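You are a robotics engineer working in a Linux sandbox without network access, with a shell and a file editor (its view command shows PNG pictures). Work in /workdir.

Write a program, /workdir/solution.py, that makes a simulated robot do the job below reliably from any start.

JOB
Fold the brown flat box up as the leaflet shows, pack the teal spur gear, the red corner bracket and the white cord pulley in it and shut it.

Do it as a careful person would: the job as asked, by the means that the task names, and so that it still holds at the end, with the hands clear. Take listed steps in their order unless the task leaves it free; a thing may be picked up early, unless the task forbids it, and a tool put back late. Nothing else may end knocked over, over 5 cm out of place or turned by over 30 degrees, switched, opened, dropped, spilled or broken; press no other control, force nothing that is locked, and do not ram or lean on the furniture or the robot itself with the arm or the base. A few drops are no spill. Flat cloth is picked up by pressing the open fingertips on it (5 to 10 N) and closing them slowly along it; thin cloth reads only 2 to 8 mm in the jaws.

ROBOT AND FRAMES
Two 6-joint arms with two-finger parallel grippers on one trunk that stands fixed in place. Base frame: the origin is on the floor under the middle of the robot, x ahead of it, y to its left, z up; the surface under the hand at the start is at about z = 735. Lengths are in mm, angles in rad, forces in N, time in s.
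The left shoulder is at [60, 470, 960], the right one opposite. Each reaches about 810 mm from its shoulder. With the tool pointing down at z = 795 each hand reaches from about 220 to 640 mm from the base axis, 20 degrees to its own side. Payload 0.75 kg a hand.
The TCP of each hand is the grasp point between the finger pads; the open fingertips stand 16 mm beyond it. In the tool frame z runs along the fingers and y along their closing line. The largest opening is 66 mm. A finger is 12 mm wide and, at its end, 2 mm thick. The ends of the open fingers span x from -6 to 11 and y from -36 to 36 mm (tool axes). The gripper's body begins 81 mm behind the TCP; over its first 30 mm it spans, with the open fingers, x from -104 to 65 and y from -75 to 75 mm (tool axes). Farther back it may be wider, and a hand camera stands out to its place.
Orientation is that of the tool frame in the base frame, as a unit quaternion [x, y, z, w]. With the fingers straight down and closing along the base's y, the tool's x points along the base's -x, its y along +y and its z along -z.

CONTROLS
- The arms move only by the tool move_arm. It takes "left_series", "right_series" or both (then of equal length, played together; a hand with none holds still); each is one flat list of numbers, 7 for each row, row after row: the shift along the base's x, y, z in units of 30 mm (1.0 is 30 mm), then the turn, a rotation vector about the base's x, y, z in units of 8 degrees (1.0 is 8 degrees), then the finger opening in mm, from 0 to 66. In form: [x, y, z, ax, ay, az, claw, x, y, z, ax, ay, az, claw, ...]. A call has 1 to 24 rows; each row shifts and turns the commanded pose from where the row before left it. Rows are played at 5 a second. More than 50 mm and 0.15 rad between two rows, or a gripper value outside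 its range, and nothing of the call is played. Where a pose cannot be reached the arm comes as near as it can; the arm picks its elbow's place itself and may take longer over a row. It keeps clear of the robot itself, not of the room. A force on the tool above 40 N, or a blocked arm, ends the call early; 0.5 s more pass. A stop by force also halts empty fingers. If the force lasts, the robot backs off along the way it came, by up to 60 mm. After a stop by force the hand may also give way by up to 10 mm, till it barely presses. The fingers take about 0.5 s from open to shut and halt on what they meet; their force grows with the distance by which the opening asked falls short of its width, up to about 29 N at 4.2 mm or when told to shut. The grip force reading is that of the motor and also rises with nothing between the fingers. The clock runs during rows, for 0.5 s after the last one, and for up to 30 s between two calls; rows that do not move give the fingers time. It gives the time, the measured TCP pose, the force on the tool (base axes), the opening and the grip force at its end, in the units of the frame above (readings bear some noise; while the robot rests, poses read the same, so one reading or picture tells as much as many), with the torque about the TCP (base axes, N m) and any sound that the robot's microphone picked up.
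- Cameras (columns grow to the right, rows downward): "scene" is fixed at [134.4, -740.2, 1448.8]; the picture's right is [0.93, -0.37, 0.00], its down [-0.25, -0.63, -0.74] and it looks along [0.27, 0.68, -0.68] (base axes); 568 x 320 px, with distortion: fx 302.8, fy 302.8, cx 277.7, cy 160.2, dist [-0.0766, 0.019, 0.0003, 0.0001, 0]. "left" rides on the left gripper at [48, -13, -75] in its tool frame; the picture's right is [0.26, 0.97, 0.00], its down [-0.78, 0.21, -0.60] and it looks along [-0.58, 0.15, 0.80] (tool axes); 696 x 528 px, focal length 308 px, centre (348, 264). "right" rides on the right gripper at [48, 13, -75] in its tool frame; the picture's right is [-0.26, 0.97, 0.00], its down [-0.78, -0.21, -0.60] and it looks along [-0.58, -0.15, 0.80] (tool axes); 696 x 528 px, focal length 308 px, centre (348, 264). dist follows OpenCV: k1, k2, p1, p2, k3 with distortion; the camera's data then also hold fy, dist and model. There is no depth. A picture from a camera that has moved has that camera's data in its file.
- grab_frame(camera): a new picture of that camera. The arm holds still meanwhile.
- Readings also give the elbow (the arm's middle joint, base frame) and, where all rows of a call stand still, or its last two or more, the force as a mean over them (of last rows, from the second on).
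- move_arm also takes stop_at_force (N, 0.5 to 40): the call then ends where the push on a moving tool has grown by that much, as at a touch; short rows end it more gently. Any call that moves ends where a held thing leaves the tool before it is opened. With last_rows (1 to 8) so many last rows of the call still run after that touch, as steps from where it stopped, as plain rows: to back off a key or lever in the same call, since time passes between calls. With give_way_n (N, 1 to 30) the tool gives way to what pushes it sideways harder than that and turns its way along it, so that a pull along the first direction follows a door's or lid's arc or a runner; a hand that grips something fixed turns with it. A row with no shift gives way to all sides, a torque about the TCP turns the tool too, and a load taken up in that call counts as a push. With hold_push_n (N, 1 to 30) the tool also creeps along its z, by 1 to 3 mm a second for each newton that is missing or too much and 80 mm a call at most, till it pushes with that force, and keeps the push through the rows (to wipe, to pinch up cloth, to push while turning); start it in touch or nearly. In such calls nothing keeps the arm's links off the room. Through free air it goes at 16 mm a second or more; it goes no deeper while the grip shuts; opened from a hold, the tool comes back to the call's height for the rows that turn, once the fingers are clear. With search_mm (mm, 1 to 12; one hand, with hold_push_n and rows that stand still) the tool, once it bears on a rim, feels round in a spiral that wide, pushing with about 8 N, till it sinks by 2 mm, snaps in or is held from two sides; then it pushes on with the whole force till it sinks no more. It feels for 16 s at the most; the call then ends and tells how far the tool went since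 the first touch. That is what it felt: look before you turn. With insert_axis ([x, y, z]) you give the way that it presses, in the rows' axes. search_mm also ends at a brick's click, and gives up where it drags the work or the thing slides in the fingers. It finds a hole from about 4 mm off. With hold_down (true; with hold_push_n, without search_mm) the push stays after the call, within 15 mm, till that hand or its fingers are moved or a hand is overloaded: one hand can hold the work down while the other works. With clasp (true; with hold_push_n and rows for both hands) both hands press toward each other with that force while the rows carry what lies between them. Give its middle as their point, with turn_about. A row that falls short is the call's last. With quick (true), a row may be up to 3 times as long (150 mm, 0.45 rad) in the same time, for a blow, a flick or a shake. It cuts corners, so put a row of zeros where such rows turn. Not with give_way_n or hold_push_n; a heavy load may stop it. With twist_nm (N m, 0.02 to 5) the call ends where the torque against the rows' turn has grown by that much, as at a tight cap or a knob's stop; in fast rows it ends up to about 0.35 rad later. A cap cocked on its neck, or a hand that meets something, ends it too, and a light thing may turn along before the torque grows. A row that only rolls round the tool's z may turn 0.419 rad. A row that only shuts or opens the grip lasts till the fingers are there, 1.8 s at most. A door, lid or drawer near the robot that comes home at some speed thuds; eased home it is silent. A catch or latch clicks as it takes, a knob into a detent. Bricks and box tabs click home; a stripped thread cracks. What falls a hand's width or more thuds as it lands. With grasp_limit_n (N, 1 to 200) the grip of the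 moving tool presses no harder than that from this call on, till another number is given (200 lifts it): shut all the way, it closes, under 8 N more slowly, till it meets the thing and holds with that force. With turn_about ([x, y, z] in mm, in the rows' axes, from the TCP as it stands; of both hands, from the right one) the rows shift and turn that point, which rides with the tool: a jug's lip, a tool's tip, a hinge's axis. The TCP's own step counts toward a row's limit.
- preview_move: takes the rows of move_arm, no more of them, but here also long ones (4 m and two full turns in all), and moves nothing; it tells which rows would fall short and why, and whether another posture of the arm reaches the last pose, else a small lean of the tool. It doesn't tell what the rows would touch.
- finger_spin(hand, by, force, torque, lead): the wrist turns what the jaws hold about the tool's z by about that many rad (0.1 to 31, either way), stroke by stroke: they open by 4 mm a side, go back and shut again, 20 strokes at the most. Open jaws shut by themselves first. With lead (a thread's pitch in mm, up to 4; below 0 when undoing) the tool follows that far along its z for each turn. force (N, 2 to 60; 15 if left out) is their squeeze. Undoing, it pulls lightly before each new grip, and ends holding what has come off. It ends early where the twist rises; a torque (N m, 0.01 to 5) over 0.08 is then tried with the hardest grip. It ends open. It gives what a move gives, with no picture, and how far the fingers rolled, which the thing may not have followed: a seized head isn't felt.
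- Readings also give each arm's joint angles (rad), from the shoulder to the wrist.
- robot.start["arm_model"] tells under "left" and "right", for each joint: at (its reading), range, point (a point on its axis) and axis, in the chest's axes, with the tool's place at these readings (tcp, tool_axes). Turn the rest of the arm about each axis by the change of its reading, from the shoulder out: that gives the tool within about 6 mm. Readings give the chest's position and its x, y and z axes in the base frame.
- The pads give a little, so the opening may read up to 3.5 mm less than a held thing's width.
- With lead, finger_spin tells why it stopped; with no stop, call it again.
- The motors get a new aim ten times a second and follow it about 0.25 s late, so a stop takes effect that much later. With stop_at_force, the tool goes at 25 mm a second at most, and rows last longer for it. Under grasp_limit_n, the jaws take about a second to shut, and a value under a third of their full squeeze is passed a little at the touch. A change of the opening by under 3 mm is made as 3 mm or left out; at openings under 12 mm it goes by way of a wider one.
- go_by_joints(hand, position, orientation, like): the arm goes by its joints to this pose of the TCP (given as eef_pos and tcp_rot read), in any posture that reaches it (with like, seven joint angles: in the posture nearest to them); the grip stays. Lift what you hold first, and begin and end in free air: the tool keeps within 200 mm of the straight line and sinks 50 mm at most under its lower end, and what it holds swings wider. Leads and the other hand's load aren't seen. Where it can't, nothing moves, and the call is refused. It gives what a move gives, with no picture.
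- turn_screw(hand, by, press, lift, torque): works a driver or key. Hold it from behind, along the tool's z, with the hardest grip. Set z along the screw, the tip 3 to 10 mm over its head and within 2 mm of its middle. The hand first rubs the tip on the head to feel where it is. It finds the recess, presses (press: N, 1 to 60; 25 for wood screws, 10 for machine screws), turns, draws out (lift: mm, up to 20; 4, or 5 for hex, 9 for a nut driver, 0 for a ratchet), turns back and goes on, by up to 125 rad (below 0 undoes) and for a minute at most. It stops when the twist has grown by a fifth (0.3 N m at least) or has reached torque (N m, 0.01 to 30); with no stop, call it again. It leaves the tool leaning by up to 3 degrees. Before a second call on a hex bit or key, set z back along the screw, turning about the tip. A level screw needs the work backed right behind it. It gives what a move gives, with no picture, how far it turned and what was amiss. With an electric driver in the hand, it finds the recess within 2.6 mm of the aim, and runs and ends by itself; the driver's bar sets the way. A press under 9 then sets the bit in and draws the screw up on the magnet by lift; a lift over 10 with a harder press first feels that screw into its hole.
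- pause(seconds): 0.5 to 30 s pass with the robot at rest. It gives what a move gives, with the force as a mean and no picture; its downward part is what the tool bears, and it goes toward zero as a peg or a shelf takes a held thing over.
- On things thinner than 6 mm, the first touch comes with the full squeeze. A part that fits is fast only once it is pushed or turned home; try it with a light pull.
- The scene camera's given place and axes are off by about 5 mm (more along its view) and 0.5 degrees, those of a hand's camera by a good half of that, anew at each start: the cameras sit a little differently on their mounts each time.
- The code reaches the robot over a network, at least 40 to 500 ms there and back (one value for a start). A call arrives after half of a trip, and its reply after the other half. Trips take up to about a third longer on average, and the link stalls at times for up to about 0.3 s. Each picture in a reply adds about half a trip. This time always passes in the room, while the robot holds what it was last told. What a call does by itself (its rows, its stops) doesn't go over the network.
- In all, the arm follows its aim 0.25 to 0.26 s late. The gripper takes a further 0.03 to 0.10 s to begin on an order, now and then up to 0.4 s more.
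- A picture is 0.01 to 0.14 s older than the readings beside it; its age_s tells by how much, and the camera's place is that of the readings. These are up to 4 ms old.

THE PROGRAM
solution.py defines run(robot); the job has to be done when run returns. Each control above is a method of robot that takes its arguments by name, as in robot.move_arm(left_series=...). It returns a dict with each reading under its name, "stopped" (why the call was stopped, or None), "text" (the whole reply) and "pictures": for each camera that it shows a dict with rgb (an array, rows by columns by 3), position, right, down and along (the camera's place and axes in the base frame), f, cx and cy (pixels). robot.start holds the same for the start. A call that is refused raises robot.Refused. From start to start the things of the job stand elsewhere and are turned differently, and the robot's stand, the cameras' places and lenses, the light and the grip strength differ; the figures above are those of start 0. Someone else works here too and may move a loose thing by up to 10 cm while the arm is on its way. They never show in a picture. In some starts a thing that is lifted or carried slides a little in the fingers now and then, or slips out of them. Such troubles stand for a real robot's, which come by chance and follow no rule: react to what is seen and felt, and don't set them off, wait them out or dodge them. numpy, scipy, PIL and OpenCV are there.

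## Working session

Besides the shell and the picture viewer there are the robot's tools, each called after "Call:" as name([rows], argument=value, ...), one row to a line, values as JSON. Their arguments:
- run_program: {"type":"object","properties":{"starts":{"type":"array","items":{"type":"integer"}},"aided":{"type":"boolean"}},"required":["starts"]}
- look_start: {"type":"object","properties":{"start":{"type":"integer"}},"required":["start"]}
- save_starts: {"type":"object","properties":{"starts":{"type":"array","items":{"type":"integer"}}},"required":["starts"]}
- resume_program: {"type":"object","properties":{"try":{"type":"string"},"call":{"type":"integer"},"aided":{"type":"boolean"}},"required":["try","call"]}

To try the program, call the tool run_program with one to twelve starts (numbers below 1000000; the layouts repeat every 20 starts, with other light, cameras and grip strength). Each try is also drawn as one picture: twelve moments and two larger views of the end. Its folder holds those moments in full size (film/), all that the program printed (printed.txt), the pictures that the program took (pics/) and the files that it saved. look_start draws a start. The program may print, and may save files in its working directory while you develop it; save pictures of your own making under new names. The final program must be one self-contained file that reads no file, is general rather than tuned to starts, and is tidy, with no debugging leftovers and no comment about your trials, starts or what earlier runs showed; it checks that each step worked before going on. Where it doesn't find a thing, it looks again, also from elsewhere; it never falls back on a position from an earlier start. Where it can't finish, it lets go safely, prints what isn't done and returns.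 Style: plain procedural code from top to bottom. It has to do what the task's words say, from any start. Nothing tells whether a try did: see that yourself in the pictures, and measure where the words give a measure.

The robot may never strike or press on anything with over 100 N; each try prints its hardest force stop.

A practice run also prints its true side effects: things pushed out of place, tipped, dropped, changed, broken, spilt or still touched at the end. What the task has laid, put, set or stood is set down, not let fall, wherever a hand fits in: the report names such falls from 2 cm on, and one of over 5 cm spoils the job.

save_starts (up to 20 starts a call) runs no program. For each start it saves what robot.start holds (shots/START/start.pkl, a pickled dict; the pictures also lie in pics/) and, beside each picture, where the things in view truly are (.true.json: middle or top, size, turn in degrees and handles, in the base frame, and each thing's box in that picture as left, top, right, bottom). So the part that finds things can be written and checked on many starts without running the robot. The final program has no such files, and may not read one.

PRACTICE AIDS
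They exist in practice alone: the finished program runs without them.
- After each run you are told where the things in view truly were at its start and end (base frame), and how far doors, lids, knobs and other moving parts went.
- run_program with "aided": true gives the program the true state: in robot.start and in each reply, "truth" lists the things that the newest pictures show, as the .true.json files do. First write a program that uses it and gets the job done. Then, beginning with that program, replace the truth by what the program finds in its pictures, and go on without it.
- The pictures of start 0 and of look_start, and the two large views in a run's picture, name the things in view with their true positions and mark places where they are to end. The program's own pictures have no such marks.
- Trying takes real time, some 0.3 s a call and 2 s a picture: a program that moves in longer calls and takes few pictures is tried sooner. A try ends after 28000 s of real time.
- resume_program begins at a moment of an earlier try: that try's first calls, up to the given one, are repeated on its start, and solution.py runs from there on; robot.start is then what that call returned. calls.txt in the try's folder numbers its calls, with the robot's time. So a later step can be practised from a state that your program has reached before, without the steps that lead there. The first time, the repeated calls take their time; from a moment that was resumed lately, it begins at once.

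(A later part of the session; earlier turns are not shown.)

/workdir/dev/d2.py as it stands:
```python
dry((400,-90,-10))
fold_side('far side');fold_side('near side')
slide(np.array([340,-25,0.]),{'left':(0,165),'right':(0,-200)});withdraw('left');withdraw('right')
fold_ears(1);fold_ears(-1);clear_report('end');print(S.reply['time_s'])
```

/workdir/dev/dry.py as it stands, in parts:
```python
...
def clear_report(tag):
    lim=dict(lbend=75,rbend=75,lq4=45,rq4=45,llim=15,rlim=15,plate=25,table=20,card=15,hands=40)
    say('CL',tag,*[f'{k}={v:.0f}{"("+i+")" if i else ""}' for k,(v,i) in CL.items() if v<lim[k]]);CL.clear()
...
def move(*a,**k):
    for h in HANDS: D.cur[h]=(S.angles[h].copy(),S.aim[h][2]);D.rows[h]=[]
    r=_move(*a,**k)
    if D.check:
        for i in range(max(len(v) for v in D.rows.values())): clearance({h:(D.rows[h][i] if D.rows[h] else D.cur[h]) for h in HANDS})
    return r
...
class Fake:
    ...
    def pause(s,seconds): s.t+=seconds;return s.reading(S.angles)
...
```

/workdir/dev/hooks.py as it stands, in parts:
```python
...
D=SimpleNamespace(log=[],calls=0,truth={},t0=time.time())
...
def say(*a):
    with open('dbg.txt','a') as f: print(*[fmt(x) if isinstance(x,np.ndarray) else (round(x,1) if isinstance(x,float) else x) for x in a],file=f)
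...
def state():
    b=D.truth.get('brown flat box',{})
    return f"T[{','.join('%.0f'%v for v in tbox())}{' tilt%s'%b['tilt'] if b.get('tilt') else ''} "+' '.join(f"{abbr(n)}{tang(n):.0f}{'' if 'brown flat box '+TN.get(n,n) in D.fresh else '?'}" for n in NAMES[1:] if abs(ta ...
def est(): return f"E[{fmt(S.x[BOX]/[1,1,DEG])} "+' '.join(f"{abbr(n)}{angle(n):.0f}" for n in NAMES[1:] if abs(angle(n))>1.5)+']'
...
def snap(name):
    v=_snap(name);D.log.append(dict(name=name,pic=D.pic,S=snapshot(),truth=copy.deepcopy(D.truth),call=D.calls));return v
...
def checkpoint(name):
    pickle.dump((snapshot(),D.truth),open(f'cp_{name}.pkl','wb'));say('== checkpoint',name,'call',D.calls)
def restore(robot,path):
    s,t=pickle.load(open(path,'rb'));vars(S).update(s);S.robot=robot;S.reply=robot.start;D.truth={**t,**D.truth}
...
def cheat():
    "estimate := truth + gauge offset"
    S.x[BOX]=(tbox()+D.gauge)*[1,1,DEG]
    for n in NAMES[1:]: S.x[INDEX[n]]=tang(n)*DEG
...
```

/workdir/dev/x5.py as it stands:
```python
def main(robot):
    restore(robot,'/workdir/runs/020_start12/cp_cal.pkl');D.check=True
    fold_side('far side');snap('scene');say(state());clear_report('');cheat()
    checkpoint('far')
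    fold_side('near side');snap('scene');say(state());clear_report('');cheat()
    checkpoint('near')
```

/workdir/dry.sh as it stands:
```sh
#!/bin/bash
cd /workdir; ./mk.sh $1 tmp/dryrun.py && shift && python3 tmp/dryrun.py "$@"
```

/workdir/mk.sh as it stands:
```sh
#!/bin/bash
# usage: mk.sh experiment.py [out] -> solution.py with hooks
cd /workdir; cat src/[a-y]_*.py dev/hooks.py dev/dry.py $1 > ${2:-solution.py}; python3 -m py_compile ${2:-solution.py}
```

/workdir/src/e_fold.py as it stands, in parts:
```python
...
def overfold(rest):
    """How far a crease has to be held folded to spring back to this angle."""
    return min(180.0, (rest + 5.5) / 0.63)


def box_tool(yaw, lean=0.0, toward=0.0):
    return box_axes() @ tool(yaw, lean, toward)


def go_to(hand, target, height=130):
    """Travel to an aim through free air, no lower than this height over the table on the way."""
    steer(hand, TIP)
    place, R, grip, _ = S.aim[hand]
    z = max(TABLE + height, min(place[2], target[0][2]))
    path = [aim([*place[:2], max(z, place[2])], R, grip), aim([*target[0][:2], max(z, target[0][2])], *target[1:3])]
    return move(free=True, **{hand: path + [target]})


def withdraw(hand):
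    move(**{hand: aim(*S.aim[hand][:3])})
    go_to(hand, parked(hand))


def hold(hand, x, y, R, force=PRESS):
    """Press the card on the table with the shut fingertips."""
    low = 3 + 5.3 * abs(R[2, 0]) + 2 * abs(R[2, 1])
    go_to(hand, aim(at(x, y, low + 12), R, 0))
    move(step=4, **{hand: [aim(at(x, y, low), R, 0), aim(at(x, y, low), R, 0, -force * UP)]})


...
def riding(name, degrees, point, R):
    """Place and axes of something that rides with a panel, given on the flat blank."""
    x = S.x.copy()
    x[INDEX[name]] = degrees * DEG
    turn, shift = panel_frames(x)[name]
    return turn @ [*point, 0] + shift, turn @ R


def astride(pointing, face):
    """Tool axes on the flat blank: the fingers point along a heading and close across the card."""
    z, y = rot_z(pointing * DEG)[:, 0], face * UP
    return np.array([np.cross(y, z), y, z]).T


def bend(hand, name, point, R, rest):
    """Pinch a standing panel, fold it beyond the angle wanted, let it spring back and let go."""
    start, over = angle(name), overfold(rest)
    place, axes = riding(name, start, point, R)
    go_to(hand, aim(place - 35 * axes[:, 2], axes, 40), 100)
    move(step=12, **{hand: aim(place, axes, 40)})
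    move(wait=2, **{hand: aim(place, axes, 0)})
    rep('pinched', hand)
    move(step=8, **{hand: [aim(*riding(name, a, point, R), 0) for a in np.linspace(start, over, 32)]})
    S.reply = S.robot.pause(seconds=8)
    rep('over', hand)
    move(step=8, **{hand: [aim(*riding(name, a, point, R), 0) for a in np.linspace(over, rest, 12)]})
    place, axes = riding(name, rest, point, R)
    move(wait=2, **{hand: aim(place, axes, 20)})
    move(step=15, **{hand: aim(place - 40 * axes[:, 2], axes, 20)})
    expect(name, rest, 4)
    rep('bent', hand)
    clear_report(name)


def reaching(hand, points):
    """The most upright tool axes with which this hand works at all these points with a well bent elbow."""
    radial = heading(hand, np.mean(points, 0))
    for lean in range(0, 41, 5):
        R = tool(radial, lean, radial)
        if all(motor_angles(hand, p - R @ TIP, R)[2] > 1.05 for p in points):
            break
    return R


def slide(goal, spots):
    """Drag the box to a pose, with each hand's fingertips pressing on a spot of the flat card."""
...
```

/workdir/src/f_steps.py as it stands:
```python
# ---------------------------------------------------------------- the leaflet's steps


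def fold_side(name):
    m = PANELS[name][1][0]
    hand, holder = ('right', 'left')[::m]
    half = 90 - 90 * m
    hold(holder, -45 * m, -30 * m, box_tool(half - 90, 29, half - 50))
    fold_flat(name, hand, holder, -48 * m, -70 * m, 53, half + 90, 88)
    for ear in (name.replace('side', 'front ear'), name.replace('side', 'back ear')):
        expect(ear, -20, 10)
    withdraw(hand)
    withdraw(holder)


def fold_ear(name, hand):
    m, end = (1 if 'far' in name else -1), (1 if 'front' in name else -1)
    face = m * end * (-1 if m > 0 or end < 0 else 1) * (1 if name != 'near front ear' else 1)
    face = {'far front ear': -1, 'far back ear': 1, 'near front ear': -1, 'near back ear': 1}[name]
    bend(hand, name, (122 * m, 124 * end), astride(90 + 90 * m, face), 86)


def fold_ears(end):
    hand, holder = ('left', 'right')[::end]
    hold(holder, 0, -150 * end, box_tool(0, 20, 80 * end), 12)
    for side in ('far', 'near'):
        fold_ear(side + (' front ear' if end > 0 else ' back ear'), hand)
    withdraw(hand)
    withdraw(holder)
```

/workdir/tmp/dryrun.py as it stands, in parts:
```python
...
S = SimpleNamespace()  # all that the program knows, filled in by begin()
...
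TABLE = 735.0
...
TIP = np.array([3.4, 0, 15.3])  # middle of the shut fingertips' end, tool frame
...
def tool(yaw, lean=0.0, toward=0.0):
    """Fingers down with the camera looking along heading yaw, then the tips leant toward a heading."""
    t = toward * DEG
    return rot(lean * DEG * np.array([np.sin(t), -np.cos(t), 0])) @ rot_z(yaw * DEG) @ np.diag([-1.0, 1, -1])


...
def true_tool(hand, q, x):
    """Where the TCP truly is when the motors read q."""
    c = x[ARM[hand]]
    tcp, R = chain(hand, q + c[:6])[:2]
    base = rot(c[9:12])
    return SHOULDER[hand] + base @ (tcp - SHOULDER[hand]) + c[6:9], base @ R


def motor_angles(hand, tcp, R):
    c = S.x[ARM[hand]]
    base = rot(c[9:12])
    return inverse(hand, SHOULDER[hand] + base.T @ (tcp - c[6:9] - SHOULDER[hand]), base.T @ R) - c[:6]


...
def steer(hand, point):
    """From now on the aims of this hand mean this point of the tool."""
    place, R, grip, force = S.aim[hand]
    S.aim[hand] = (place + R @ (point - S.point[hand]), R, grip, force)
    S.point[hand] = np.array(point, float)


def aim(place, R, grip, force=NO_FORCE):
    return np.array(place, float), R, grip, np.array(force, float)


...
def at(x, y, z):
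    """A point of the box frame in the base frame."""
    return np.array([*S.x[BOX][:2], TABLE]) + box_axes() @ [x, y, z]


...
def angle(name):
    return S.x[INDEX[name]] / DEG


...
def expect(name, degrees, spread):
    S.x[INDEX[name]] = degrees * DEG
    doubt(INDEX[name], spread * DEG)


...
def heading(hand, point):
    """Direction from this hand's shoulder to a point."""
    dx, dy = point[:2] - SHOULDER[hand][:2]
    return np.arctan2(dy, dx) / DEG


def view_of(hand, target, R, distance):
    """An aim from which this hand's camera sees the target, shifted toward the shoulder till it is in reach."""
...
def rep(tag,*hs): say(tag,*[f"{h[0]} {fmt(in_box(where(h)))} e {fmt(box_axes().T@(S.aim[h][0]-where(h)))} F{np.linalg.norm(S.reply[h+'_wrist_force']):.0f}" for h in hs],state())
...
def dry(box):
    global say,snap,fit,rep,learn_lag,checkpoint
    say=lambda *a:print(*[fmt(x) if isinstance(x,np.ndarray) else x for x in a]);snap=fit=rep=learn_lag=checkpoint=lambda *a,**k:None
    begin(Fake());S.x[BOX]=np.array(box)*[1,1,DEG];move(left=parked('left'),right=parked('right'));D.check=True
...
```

View /workdir/start0/pics/000_scene.png

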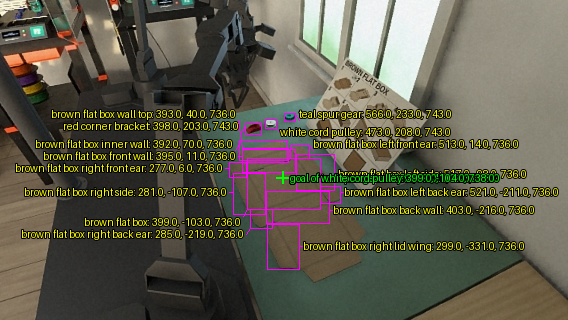

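```bash
cd /workdir; python3 - <<'E'
import re
p='src/f_steps.py';s=open(p).read()
s=s.replace("    face = m * end * (-1 if m > 0 or end < 0 else 1) * (1 if name != 'near front ear' else 1)\n","")
s=s.replace("hold(holder, -45 * m, -30 * m, box_tool(half - 90, 29, half - 50))","hold(holder, 5 - 45 * m - 10 * (m < 0) - 5 * (m > 0), -30 * m, box_tool(half - 90, 29, half - 50))")
open(p,'w').write(s)
E
./dry.sh dev/d2.py; ./mk.sh dev/x5.py
```

```text
CL lift far side rbend=65
CL push far side hands=25(rrail/d405)
CL lift near side card=6(rcam/FS) hands=40(lrail/rail)
CL push near side lbend=62 llim=15 card=6(rcam/FS) hands=20(rrail/d405)
CL slide card=6(rcam/FS) hands=38(rrail/rail)
CL far front ear lbend=69 rq4=36
CL near front ear llim=-10 plate=1(lf21) rq4=36
CL far back ear lq4=39 rq4=36
CL near back ear lq4=39 plate=1(rf2-1) rlim=-5
CL end lq4=39
294.40000000000003
```

Call:
resume_program(try="runs/020_start12", call=45, aided=true)

```text
start 12: the program ran to its end; ended at 177 s after 54 calls; force stops 0; side effects: none; picture: runs/026_start12/film.png
truly, at the start (base frame, mm): brown flat box middle [406.0, -68.0, 736.0], turned 167.0 degrees; teal spur gear middle [505.0, 209.0, 743.0], turned -57.0 degrees; brown flat box inside top [405.0, -69.0, 738.0], turned 167.0 degrees; red corner bracket middle [608.0, 279.0, 743.0], turned 165.0 degrees; white cord pulley middle [377.0, 234.0, 743.0], turned 77.0 degrees; brown flat box right side middle [291.0, -41.0, 736.0], turned to 0.0 degrees (shut 90.0, open 0.0); brown flat box right front ear middle [316.0, 68.0, 736.0], turned to -0.0 degrees (shut 90.0, open 0.0); brown flat box front wall middle [431.0, 43.0, 736.0], turned to -0.0 degrees (shut 90.0, open 0.0); brown flat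 box right back ear middle [265.0, -151.0, 736.0], turned to 0.0 degrees (shut 90.0, open 0.0); brown flat box wall top middle [438.0, 72.0, 736.0], turned to -0.0 degrees (shut 90.0, open 0.0); brown flat box back wall middle [380.0, -178.0, 736.0], turned to -0.0 degrees (shut 90.0, open 0.0); brown flat box inner wall middle [444.0, 100.0, 736.0], turned to -0.0 degrees (shut 90.0, open 0.0); brown flat box left side middle [521.0, -94.0, 736.0], turned to 0.0 degrees (shut 90.0, open 0.0); brown flat box left front ear middle [546.0, 15.0, 736.0], turned to -0.0 degrees (shut 90.0, open 0.0); brown flat box left back ear middle [496.0, -204.0, 736.0], turned to 0.0 degrees (shut 90.0, open 0.0); brown flat box right lid wing middle [250.0, -263.0, 736.0], turned to 0.0 degrees (shut 90.0, open 0.0)
truly, at the end (base frame, mm): brown flat box middle [408.0, -70.0, 737.0], turned 167.0 degrees; teal spur gear middle [505.0, 209.0, 743.0], turned -57.0 degrees; brown flat box inside top [407.0, -72.0, 738.0], turned 167.0 degrees; red corner bracket middle [608.0, 279.0, 743.0], turned 165.0 degrees; white cord pulley middle [377.0, 234.0, 743.0], turned 77.0 degrees; brown flat box right lid wing middle [251.0, -264.0, 737.0], turned to 0.0 degrees (shut 90.0, open 0.0); brown flat box lid middle [356.0, -286.0, 736.0], turned to 0.0 degrees (shut 90.0, open 0.0); brown flat box lid flap middle [332.0, -386.0, 736.0], turned to 0.0 degrees (shut 90.0, open 0.0); brown flat box right back ear middle [286.0, -156.0, 763.0], turned to -10.6 degrees (shut 90.0, open 0.0); brown flat box back wall middle [381.0, -180.0, 736.0], turned to -0.0 degrees (shut 90.0, open 0.0); brown flat box left lid wing middle [460.0, -314.0, 737.0], turned to 0.0 degrees (shut 90.0, open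 0.0); brown flat box left back ear middle [479.0, -202.0, 763.0], turned to -13.1 degrees (shut 90.0, open 0.0); brown flat box right front ear middle [338.0, 62.0, 763.0], turned to -10.6 degrees (shut 90.0, open 0.0); brown flat box inner wall middle [448.0, 98.0, 737.0], turned to 0.0 degrees (shut 90.0, open 0.0); brown flat box left side middle [498.0, -92.0, 763.0], turned to 87.1 degrees (shut 90.0, open 0.0); brown flat box wall top middle [441.0, 69.0, 737.0], turned to -0.0 degrees (shut 90.0, open 0.0)
truly, parts that move: brown flat box right side turns from 90 (shut) to 0 (open) degrees: 0 at the start, 0 to 145.6 on the way, 85.9 at the end; brown flat box right front ear turns from 90 (shut) to 0 (open) degrees: -0 at the start, -25.7 to -0 on the way, -10.6 at the end; brown flat box front wall turns from 90 (shut) to 0 (open) degrees: -0 at the start, -0 to -0 on the way, 0 at the end; brown flat box right back ear turns from 90 (shut) to 0 (open) degrees: 0 at the start, -25.7 to 0 on the way, -10.6 at the end; brown flat box wall top turns from 90 (shut) to 0 (open) degrees: -0 at the start, -0 to -0 on the way, -0 at the end; brown flat box back wall turns from 90 (shut) to 0 (open) degrees: -0 at the start, -0 to -0 on the way, -0 at the end; brown flat box inner wall turns from 90 (shut) to 0 (open) degrees: -0 at the start, -0 to -0 on the way, 0 at the end; brown flat box left side turns from 90 (shut) to 0 (open) degrees: 0 at the start, 0 to 147.2 on the way, 87.1 at the end
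```

```bash
cd /workdir; cat $(ls -d runs/* | tail -1)/dbg.txt
```

```text
land r 111.3,-47.9,4.9 e 0.3,-0.1,0.1 F19 l -43.8,-31.9,5.7 e -1.2,1.9,-0.1 F30 T[406,-68,-13 ]
raised r 106.7,-49.2,26.7 e 0.9,1.2,-0.2 F14 l -44.5,-32.6,5.7 e -0.5,2.6,-0.1 F32 T[406,-69,-13 FS24]
lifted r 118.2,-47.9,28.7 e 1.4,-0.1,0.9 F17 T[406,-69,-13 FS8]
CL lift far side rbend=52 rlim=13
60 r 95.3,-68.6,41.8 e -0.9,-1.4,-1.3 F18 l -44.4,-32.7,5.7 e -0.6,2.7,-0.2 F28 T[406,-69,-13 FS56]
('over', 190, np.float64(5.8)) r 47.5,-68.7,30.7 e -4.9,-1.3,-3.8 F13 T[406,-69,-13 FS139 FFE-8 FBE-8]
('over', 240, np.float64(5.0)) r 47.0,-68.8,30.1 e -4.4,-1.2,-3.2 F11 T[406,-69,-13 FS140 FFE-11 FBE-11]
('over', 290, np.float64(4.5)) r 46.6,-68.9,29.8 e -4.0,-1.1,-2.9 F10 T[406,-69,-13 FS141 FFE-13 FBE-13]
('over', 340, np.float64(3.7)) r 46.3,-68.9,29.1 e -3.6,-1.1,-2.2 F11 T[406,-69,-13 FS142 FFE-15 FBE-15]
('over', 390, np.float64(2.7)) r 45.3,-68.8,28.5 e -2.6,-1.2,-1.6 F11 T[405,-69,-13 FS143 FFE-18 FBE-18]
('over', 431, np.float64(2.1)) r 45.0,-69.3,28.0 e -2.3,-0.7,-1.1 F12 T[405,-69,-13 FS144 FFE-22 FBE-22]
('over', 463, np.float64(0.6)) r 44.0,-69.2,26.8 e -1.3,-0.8,0.1 F17 T[405,-69,-13 FS146 FFE-26 FBE-26]
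('over', 463, np.float64(0.1)) r 43.5,-69.1,26.5 e -0.9,-0.9,0.4 F13 T[405,-70,-13 FS147 FFE-28 FBE-28]
('over', 463, np.float64(-0.0)) r 43.5,-69.2,26.4 e -0.8,-0.8,0.5 F15 T[405,-70,-13 FS147 FFE-28 FBE-28]
('over', 463, np.float64(-0.1)) r 43.5,-69.2,26.3 e -0.8,-0.8,0.6 F13 T[405,-70,-13 FS147 FFE-28 FBE-28]
('over', 463, np.float64(-0.2)) r 43.5,-69.2,26.2 e -0.8,-0.8,0.7 F12 T[405,-70,-13 FS147 FFE-29 FBE-29]
('over', 463, np.float64(-0.2)) r 43.4,-69.4,26.2 e -0.7,-0.6,0.7 F13 T[405,-70,-13 FS147 FFE-29 FBE-29]
folded r 88.1,-70.9,43.4 e -1.0,0.9,0.8 F11 T[405,-70,-13 FS87 FFE-13 FBE-13]
CL push far side rbend=68 hands=25(lrail/d405)
T[406,-71,-13 FS87 FFE-13? FBE-13]
CL 
== checkpoint far call 28
land l -109.5,48.3,3.6 e -2.1,-0.3,-0.0 F10 r 42.3,30.9,6.6 e -2.3,-0.9,-1.0 F29 T[406,-71,-13 FS87 FFE-13 FBE-13]
raised l -104.8,48.0,25.6 e -2.8,-0.0,-0.5 F10 r 42.5,30.7,6.5 e -2.5,-0.7,-0.9 F29 T[406,-71,-13 FS87 NS24 FFE-13 FBE-13]
lifted l -118.8,47.9,30.0 e -0.9,0.1,-1.6 F14 T[407,-71,-13 FS87 NS8 FFE-13 FBE-13]
CL lift near side card=7(rcam/FS)
60 l -95.2,69.8,41.0 e 0.8,0.2,-1.9 F8 r 43.0,30.8,6.7 e -3.0,-0.8,-1.1 F32 T[407,-71,-13 FS87 NS54 FFE-13 FBE-13]
('over', 190, np.float64(4.2)) l -43.7,68.0,29.8 e 1.1,2.0,-4.2 F19 T[407,-71,-13 FS87 NS140 FFE-13 FBE-13 NFE-10 NBE-10]
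('over', 240, np.float64(2.9)) l -42.8,68.1,28.9 e 0.1,1.9,-3.3 F12 T[407,-71,-13 FS87 NS142 FFE-13 FBE-13 NFE-15 NBE-15]
('over', 284, np.float64(2.5)) l -42.5,68.1,28.6 e -0.1,1.9,-3.0 F12 T[407,-71,-13 FS87 NS142 FFE-13 FBE-13 NFE-16 NBE-16]
('over', 322, np.float64(2.1)) l -42.3,68.0,28.2 e -0.4,2.0,-2.6 F14 T[407,-71,-13 FS87 NS143 FFE-13 FBE-13 NFE-18 NBE-18]
('over', 353, np.float64(1.5)) l -42.0,68.0,27.7 e -0.7,2.0,-2.1 F14 T[407,-71,-13 FS87 NS144 FFE-13 FBE-13 NFE-20 NBE-20]
('over', 375, np.float64(1.1)) l -41.7,68.0,27.4 e -1.0,2.0,-1.8 F11 T[407,-71,-13 FS87 NS144 FFE-13 FBE-13 NFE-22 NBE-22]
('over', 391, np.float64(0.8)) l -41.5,68.1,27.2 e -1.2,1.9,-1.6 F13 T[407,-71,-13 FS87 NS145 FFE-13 FBE-13 NFE-23 NBE-23]
('over', 402, np.float64(0.5)) l -41.2,68.0,27.0 e -1.4,2.0,-1.4 F11 T[407,-71,-13 FS87 NS145 FFE-13 FBE-13 NFE-24 NBE-24]
('over', 402, np.float64(0.6)) l -41.2,68.0,27.1 e -1.4,2.0,-1.5 F11 T[407,-71,-13 FS87 NS145 FFE-13 FBE-13 NFE-25 NBE-25]
('over', 402, np.float64(0.4)) l -41.1,68.0,26.9 e -1.5,2.0,-1.3 F10 T[407,-71,-13 FS87 NS146 FFE-13 FBE-13 NFE-26 NBE-26]
folded l -86.4,68.7,44.3 e -0.7,1.3,-1.5 F16 T[407,-71,-13 FS87 NS86 FFE-13 FBE-13 NFE-11 NBE-11]
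CL push near side lbend=71 card=7(rcam/FS) hands=20(rrail/d405)
T[408,-70,-13 FS87 NS86 FFE-13? FBE-13 NFE-11 NBE-11]
CL  card=7(rcam/FS) hands=38(rrail/rail)
== checkpoint near call 54
real 139 calls 54
```

View /workdir/runs/026_start12/film.png

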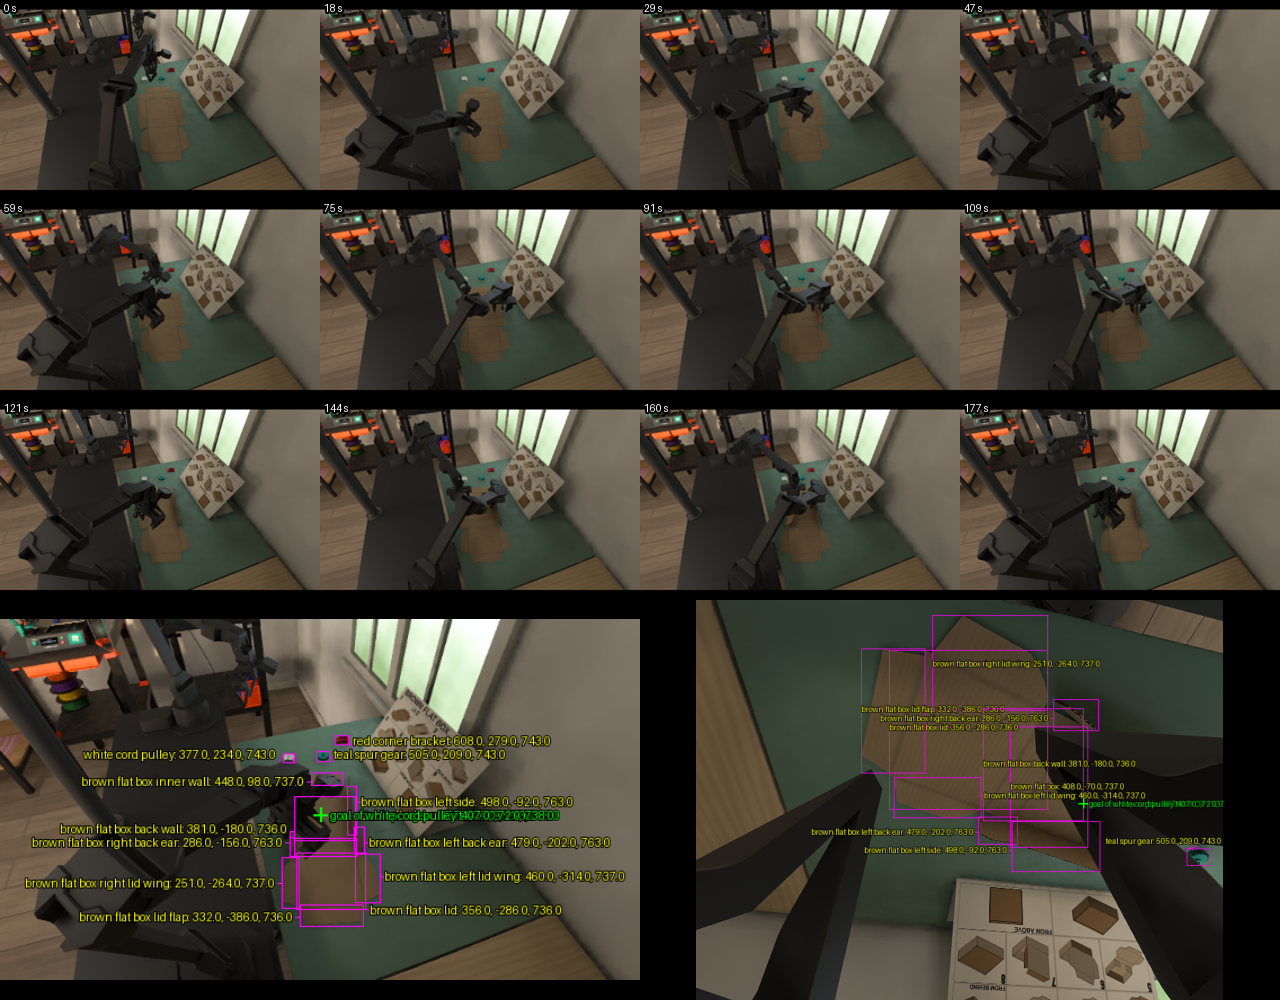

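```bash
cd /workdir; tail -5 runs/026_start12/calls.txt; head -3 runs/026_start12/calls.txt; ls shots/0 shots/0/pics
```

```text
95 164.9 s move_arm
96 169.3 s move_arm
97 171.6 s move_arm
98 176.3 s move_arm
99 176.5 s grab_frame
1 3.0 s move_arm
2 3.1 s grab_frame
3 4.7 s move_arm
shots/0:
pics
start.pkl

shots/0/pics:
000_left.json
000_left.png
000_left.true.json
000_right.json
000_right.png
000_right.true.json
000_scene.json
000_scene.png
000_scene.true.json
```

```bash
cd /workdir; python3 - <<'E'
p='src/e_fold.py';s=open(p).read()
a=s.index('def go_to(');b=s.index('def withdraw')
s=s[:a]+'''def joints_at(hand, place, R):
    return motor_angles(hand, place - R @ TIP, R)


def go_to(hand, target, height=130):
    """Travel to an aim through free air, no lower than this height, turning the way that the wrist can."""
    steer(hand, TIP)
    place, R, grip, _ = S.aim[hand]
    z = max(TABLE + height, min(place[2], target[0][2]))
    first, last = np.array([*place[:2], max(z, place[2])]), np.array([*target[0][:2], max(z, target[0][2])])
    q0, q1 = joints_at(hand, first, R), joints_at(hand, last, target[1])
    half_way = aim((first + last) / 2, true_tool(hand, (q0 + q1) / 2, S.x)[1], target[2])
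    return move(free=True, **{hand: [aim(first, R, grip), half_way, aim(last, *target[1:3]), target]})


'''+s[b:]
a=s.index('def bend(');b=s.index('def reaching')
s=s[:a]+'''def bend(hand, name, point, pointing, rest):
    """Pinch a standing panel, fold it beyond the angle wanted, let it spring back and let go."""
    start, over = angle(name), overfold(rest)
    R = min((astride(pointing, face) for face in (1, -1)),
            key=lambda R: abs(joints_at(hand, *riding(name, (start + over) / 2, point, R))[5]))
    place, axes = riding(name, start, point, R)
    go_to(hand, aim(place - 35 * axes[:, 2], axes, 30), 90)
    move(step=12, **{hand: aim(place, axes, 30)})
    move(wait=2, **{hand: aim(place, axes, 0)})
    rep(('pinched', S.reply[hand + '_opening']), hand)
    move(step=8, **{hand: [aim(*riding(name, a, point, R), 0) for a in np.linspace(start, over, 30)]})
    S.reply = S.robot.pause(seconds=8)
    rep('over', hand)
    move(step=8, **{hand: [aim(*riding(name, a, point, R), 0) for a in np.linspace(over, rest, 12)]})
    place, axes = riding(name, rest, point, R)
    move(wait=2, **{hand: aim(place, axes, 20)})
    move(step=15, **{hand: aim(place - 40 * axes[:, 2], axes, 20)})
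    expect(name, rest, 4)
    rep('bent', hand)
    clear_report(name)


'''+s[b:]
s=s.replace("if all(motor_angles(hand, p - R @ TIP, R)[2] > 1.05 for p in points):","if all(joints_at(hand, p, R)[2] > 1.05 for p in points):")
open(p,'w').write(s)
p='src/f_steps.py';s=open(p).read()
a=s.index('def fold_ear(')
s=s[:a]+'''def fold_ears(end):
    hand, holder = ('left', 'right')[::end]
    hold(holder, 0, -135 * end, reaching(holder, [at(0, -135 * end, 0)]), 12)
    for side, m in (('far', 1), ('near', -1)):
        bend(hand, side + (' front ear' if end > 0 else ' back ear'), (125 * m, 123 * end), 90 + 90 * m, 87)
    withdraw(hand)
    withdraw(holder)
'''
s=s.replace("expect(ear, -20, 10)","expect(ear, -12, 8)")
open(p,'w').write(s)
E
cat > dev/d2.py <<'E'
dry((400,-90,-10))
fold_side('far side');fold_side('near side')
slide(np.array([352,-15,0.]),{'left':(0,165),'right':(0,-200)});withdraw('left');withdraw('right')
fold_ears(1);fold_ears(-1);clear_report('end');print(S.reply['time_s'])
E
./dry.sh dev/d2.py
```

```text
CL lift far side rbend=65
CL push far side hands=25(rrail/d405)
CL lift near side card=6(rcam/FS) hands=40(lrail/rail)
CL push near side lbend=62 llim=15 card=6(rcam/FS) hands=20(rrail/d405)
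CL slide card=6(rcam/FS) hands=38(rrail/rail)
CL far front ear lbend=68 hands=23(lcam/d405)
CL near front ear llim=9 plate=15(lf31) hands=13(rrail/d405)
CL far back ear hands=22(rcam/d405)
CL near back ear plate=15(rf3-1) rlim=12 hands=16(rd405/rail)
CL end
293.99999999999994
```

```bash
cd /workdir; python3 - <<'E'
p='src/f_steps.py';s=open(p).read()
s=s.replace("hold(holder, 0, -135 * end, reaching(holder, [at(0, -135 * end, 0)]), 12)","hold(holder, 0, -180 * end, box_tool(0, 5, 90 * end), 12)")
open(p,'w').write(s)
E
cat >> dev/hooks.py <<'E'
def peek(hand,x,y,turn=0,lean=20,toward=0,dist=250,z=25):
    t=at(x,y,z);r=heading(hand,t);go_to(hand,view_of(hand,t,tool(r+turn,lean,r+toward),dist));v=snap(hand);say('peek',len(D.log)-1,state());return v
E
./dry.sh dev/d2.py | tail -7
cat > dev/x6.py <<'E'
def main(robot):
    restore(robot,'/workdir/runs/026_start12/cp_near.pkl');D.check=True
    peek('right',0,0);withdraw('right');peek('left',0,0);withdraw('left')
    slide(np.array([352,-15,0.]),{'left':(0,165),'right':(0,-200)});withdraw('left');withdraw('right')
    snap('scene');say(est(),state());cheat()
    peek('right',0,-60);withdraw('right');peek('left',0,60);withdraw('left')
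    checkpoint('slid')
    fold_ears(1);snap('scene');say(est(),state());peek('left',0,60);withdraw('left');cheat()
    fold_ears(-1);snap('scene');say(est(),state());peek('right',0,-60);withdraw('right');cheat()
    checkpoint('ears')
E
./mk.sh dev/x6.py
```

```text
CL slide card=6(rcam/FS) hands=38(rrail/rail)
CL far front ear lbend=68
CL near front ear llim=9 plate=15(lf31)
CL far back ear
CL near back ear plate=15(rf3-1) rlim=12
CL end
293.2
```

Call:
resume_program(try="runs/026_start12", call=99, aided=true)

```text
start 12: the program ran to its end; ended at 399 s after 86 calls; force stops 0; side effects: none; picture: runs/027_start12/film.png
truly, at the start (base frame, mm): brown flat box middle [406.0, -68.0, 736.0], turned 167.0 degrees; teal spur gear middle [505.0, 209.0, 743.0], turned -57.0 degrees; brown flat box inside top [405.0, -69.0, 738.0], turned 167.0 degrees; red corner bracket middle [608.0, 279.0, 743.0], turned 165.0 degrees; white cord pulley middle [377.0, 234.0, 743.0], turned 77.0 degrees; brown flat box right side middle [291.0, -41.0, 736.0], turned to 0.0 degrees (shut 90.0, open 0.0); brown flat box right front ear middle [316.0, 68.0, 736.0], turned to -0.0 degrees (shut 90.0, open 0.0); brown flat box front wall middle [431.0, 43.0, 736.0], turned to -0.0 degrees (shut 90.0, open 0.0); brown flat box right back ear middle [265.0, -151.0, 736.0], turned to 0.0 degrees (shut 90.0, open 0.0); brown flat box wall top middle [438.0, 72.0, 736.0], turned to -0.0 degrees (shut 90.0, open 0.0); brown flat box back wall middle [380.0, -178.0, 736.0], turned to -0.0 degrees (shut 90.0, open 0.0); brown flat box inner wall middle [444.0, 100.0, 736.0], turned to -0.0 degrees (shut 90.0, open 0.0); brown flat box left side middle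 [521.0, -94.0, 736.0], turned to 0.0 degrees (shut 90.0, open 0.0); brown flat box left front ear middle [546.0, 15.0, 736.0], turned to -0.0 degrees (shut 90.0, open 0.0); brown flat box left back ear middle [496.0, -204.0, 736.0], turned to 0.0 degrees (shut 90.0, open 0.0); brown flat box right lid wing middle [250.0, -263.0, 736.0], turned to 0.0 degrees (shut 90.0, open 0.0)
truly, at the end (base frame, mm): brown flat box middle [362.0, -14.0, 737.0], turned 178.0 degrees; teal spur gear middle [505.0, 209.0, 743.0], turned -57.0 degrees; brown flat box inside top [362.0, -15.0, 738.0], turned 178.0 degrees; red corner bracket middle [608.0, 279.0, 743.0], turned 165.0 degrees; white cord pulley middle [377.0, 234.0, 743.0], turned 77.0 degrees; brown flat box right lid wing middle [247.0, -235.0, 737.0], turned to 0.1 degrees (shut 90.0, open 0.0); brown flat box lid flap middle [352.0, -338.0, 737.0], turned to 0.0 degrees (shut 90.0, open 0.0); brown flat box lid middle [355.0, -235.0, 736.0], turned to 0.1 degrees (shut 90.0, open 0.0); brown flat box right back ear middle [294.0, -96.0, 766.0], turned to 87.3 degrees (shut 90.0, open 0.0); brown flat box inner wall middle [367.0, 159.0, 737.0], turned to 0.1 degrees (shut 90.0, open 0.0); brown flat box back wall middle [358.0, -127.0, 737.0], turned to -0.1 degrees (shut 90.0, open 0.0); brown flat box left lid wing middle [463.0, -241.0, 737.0], turned to 0.1 degrees (shut 90.0, open 0.0); brown flat box wall top middle [366.0, 129.0, 737.0], turned to -0.1 degrees (shut 90.0, open 0.0); brown flat box right front ear middle [299.0, 73.0, 766.0], turned to 86.6 degrees (shut 90.0, open 0.0); brown flat box left back ear middle [423.0, -100.0, 765.0], turned to 86.8 degrees (shut 90.0, open 0.0); brown flat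 box front wall middle [365.0, 100.0, 737.0], turned to 0.0 degrees (shut 90.0, open 0.0)
truly, parts that move: brown flat box right side turns from 90 (shut) to 0 (open) degrees: 0 at the start, 0 to 145.6 on the way, 84.9 at the end; brown flat box right front ear turns from 90 (shut) to 0 (open) degrees: -0 at the start, -25.7 to 147.1 on the way, 86.6 at the end; brown flat box front wall turns from 90 (shut) to 0 (open) degrees: -0 at the start, -1.6 to 0.3 on the way, 0 at the end; brown flat box right back ear turns from 90 (shut) to 0 (open) degrees: 0 at the start, -25.7 to 147.2 on the way, 87.3 at the end; brown flat box wall top turns from 90 (shut) to 0 (open) degrees: -0 at the start, -0.1 to 0.6 on the way, -0.1 at the end; brown flat box back wall turns from 90 (shut) to 0 (open) degrees: -0 at the start, -1.3 to -0 on the way, -0.1 at the end; brown flat box inner wall turns from 90 (shut) to 0 (open) degrees: -0 at the start, -0 to 1.2 on the way, 0.1 at the end; brown flat box left side turns from 90 (shut) to 0 (open) degrees: 0 at the start, 0 to 147.2 on the way, 86 at the end
```

```bash
cd /workdir; cat $(ls -d runs/* | tail -1)/dbg.txt
```

```text
peek 0 T[408,-70,-13 FS87 NS86 FFE-13? FBE-13 NFE-11 NBE-11]
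peek 1 T[408,-70,-13 FS87 NS86 FFE-13 FBE-13? NFE-11 NBE-11]
slid l -109.0,209.1,3.6 e 0.5,-3.0,-0.6 F12 r -19.2,-153.8,4.7 e -7.2,4.3,-1.7 F23 T[363,-14,-2 FS87? NS86? FFE-13 FBE-13 NFE-11 NBE-11?]
CL slide
E[352.0,-15.0,0.0 FS87 NS86 FFE-13 FBE-13 NFE-11 NBE-11] T[362,-13,-2 FS87? NS86? FFE-13? FBE-13 NFE-11 NBE-11]
peek 3 T[362,-13,-2 FS87 NS86 FFE-13? FBE-13 NFE-11 NBE-11]
peek 4 T[362,-13,-2 FS87 NS86 FFE-13 FBE-13? NFE-11 NBE-11]
== checkpoint slid call 28
('pinched', 2.0) l 101.5,121.3,32.9 e 0.8,0.7,1.6 F5 T[362,-13,-2 FS88 NS86? FFE-12 FBE-13 NFE-11? NBE-11]
over l 72.8,50.5,35.7 e -1.2,-0.4,0.4 F12 T[362,-13,-2 FS86 NS86? FFE147 FBE-13 NFE-11? NBE-10]
bent l 55.5,83.8,80.1 e 0.4,1.6,-3.1 F4 T[362,-13,-2 FS87 NS86? FFE87 FBE-13 NFE-11? NBE-10]
CL far front ear lbend=52 llim=12
('pinched', 1.8) l -101.4,123.3,32.8 e 0.1,-0.9,1.5 F4 T[362,-13,-2 FS87? NS85 FFE87? FBE-13 NFE-10 NBE-10]
over l -71.2,47.0,37.1 e -1.2,3.1,-0.5 F5 T[362,-13,-2 FS87? NS85 FFE87 FBE-13 NFE147 NBE-10]
bent l -57.8,83.1,79.8 e 0.2,2.3,-1.9 F5 T[362,-13,-2 FS87? NS85 FFE87 FBE-13 NFE87 NBE-10]
CL near front ear llim=6
E[365.4,-18.3,-2.0 FS87 NS86 FFE87 FBE-13 NFE87 NBE-11] T[362,-13,-2 FS87? NS85? FFE87? FBE-13 NFE87 NBE-10]
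peek 6 T[362,-13,-2 FS87 NS85 FFE87 FBE-13? NFE87 NBE-10]
('pinched', 1.8) r 102.5,-122.4,31.1 e -0.1,0.4,3.3 F3 T[362,-14,-2 FS87 NS85? FFE87 FBE-13 NFE87 NBE-10]
over r 71.2,-49.1,34.5 e 0.5,-0.9,1.7 F10 T[362,-14,-2 FS86 NS85 FFE87 FBE146 NFE87 NBE-10 FW-2]
bent r 56.4,-83.9,76.4 e -0.2,-1.5,0.8 F5 T[362,-14,-2 FS86 NS85? FFE87 FBE87 NFE87 NBE-10]
CL far back ear
('pinched', 1.8) r -101.1,-122.1,33.1 e -0.6,-0.2,1.1 F6 T[362,-14,-2 FS86? NS85 FFE87 FBE87 NFE87 NBE-11]
over r -72.4,-50.8,35.6 e -0.4,0.8,1.2 F6 T[362,-14,-2 FS86 NS85 FFE87 FBE87 NFE87 NBE147]
bent r -57.6,-85.0,77.8 e -1.0,-0.4,0.4 F5 T[362,-14,-2 FS86? NS85 FFE87 FBE87 NFE87 NBE87]
CL near back ear plate=19(rf3-1) rlim=7
E[365.4,-18.3,-2.0 FS87 NS85 FFE87 FBE87 NFE87 NBE87] T[362,-14,-2 FS86? NS85? FFE87? FBE87 NFE87 NBE87]
peek 8 T[362,-14,-2 FS86 NS85 FFE87 FBE87 NFE87 NBE87]
== checkpoint ears call 86
real 333 calls 86
```

```bash
cd /workdir; tail -2 runs/027_start12/calls.txt; ls runs/027_start12/pics | grep png | tail -10; python3 - <<'E'
import pickle,cv2,numpy as np
L=pickle.load(open('runs/027_start12/log.pkl','rb'))
ims=[np.asarray(L[i]['pic']['rgb'])[...,::-1] for i in (0,4,6,8)]
cv2.imwrite('tmp/s.png',np.vstack([np.hstack(ims[:2]),np.hstack(ims[2:])]))
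E
```

```text
184 396.4 s move_arm
185 399.1 s move_arm
126_scene.png
128_right.png
133_left.png
150_scene.png
152_right.png
156_left.png
188_scene.png
190_left.png
221_scene.png
223_right.png
```

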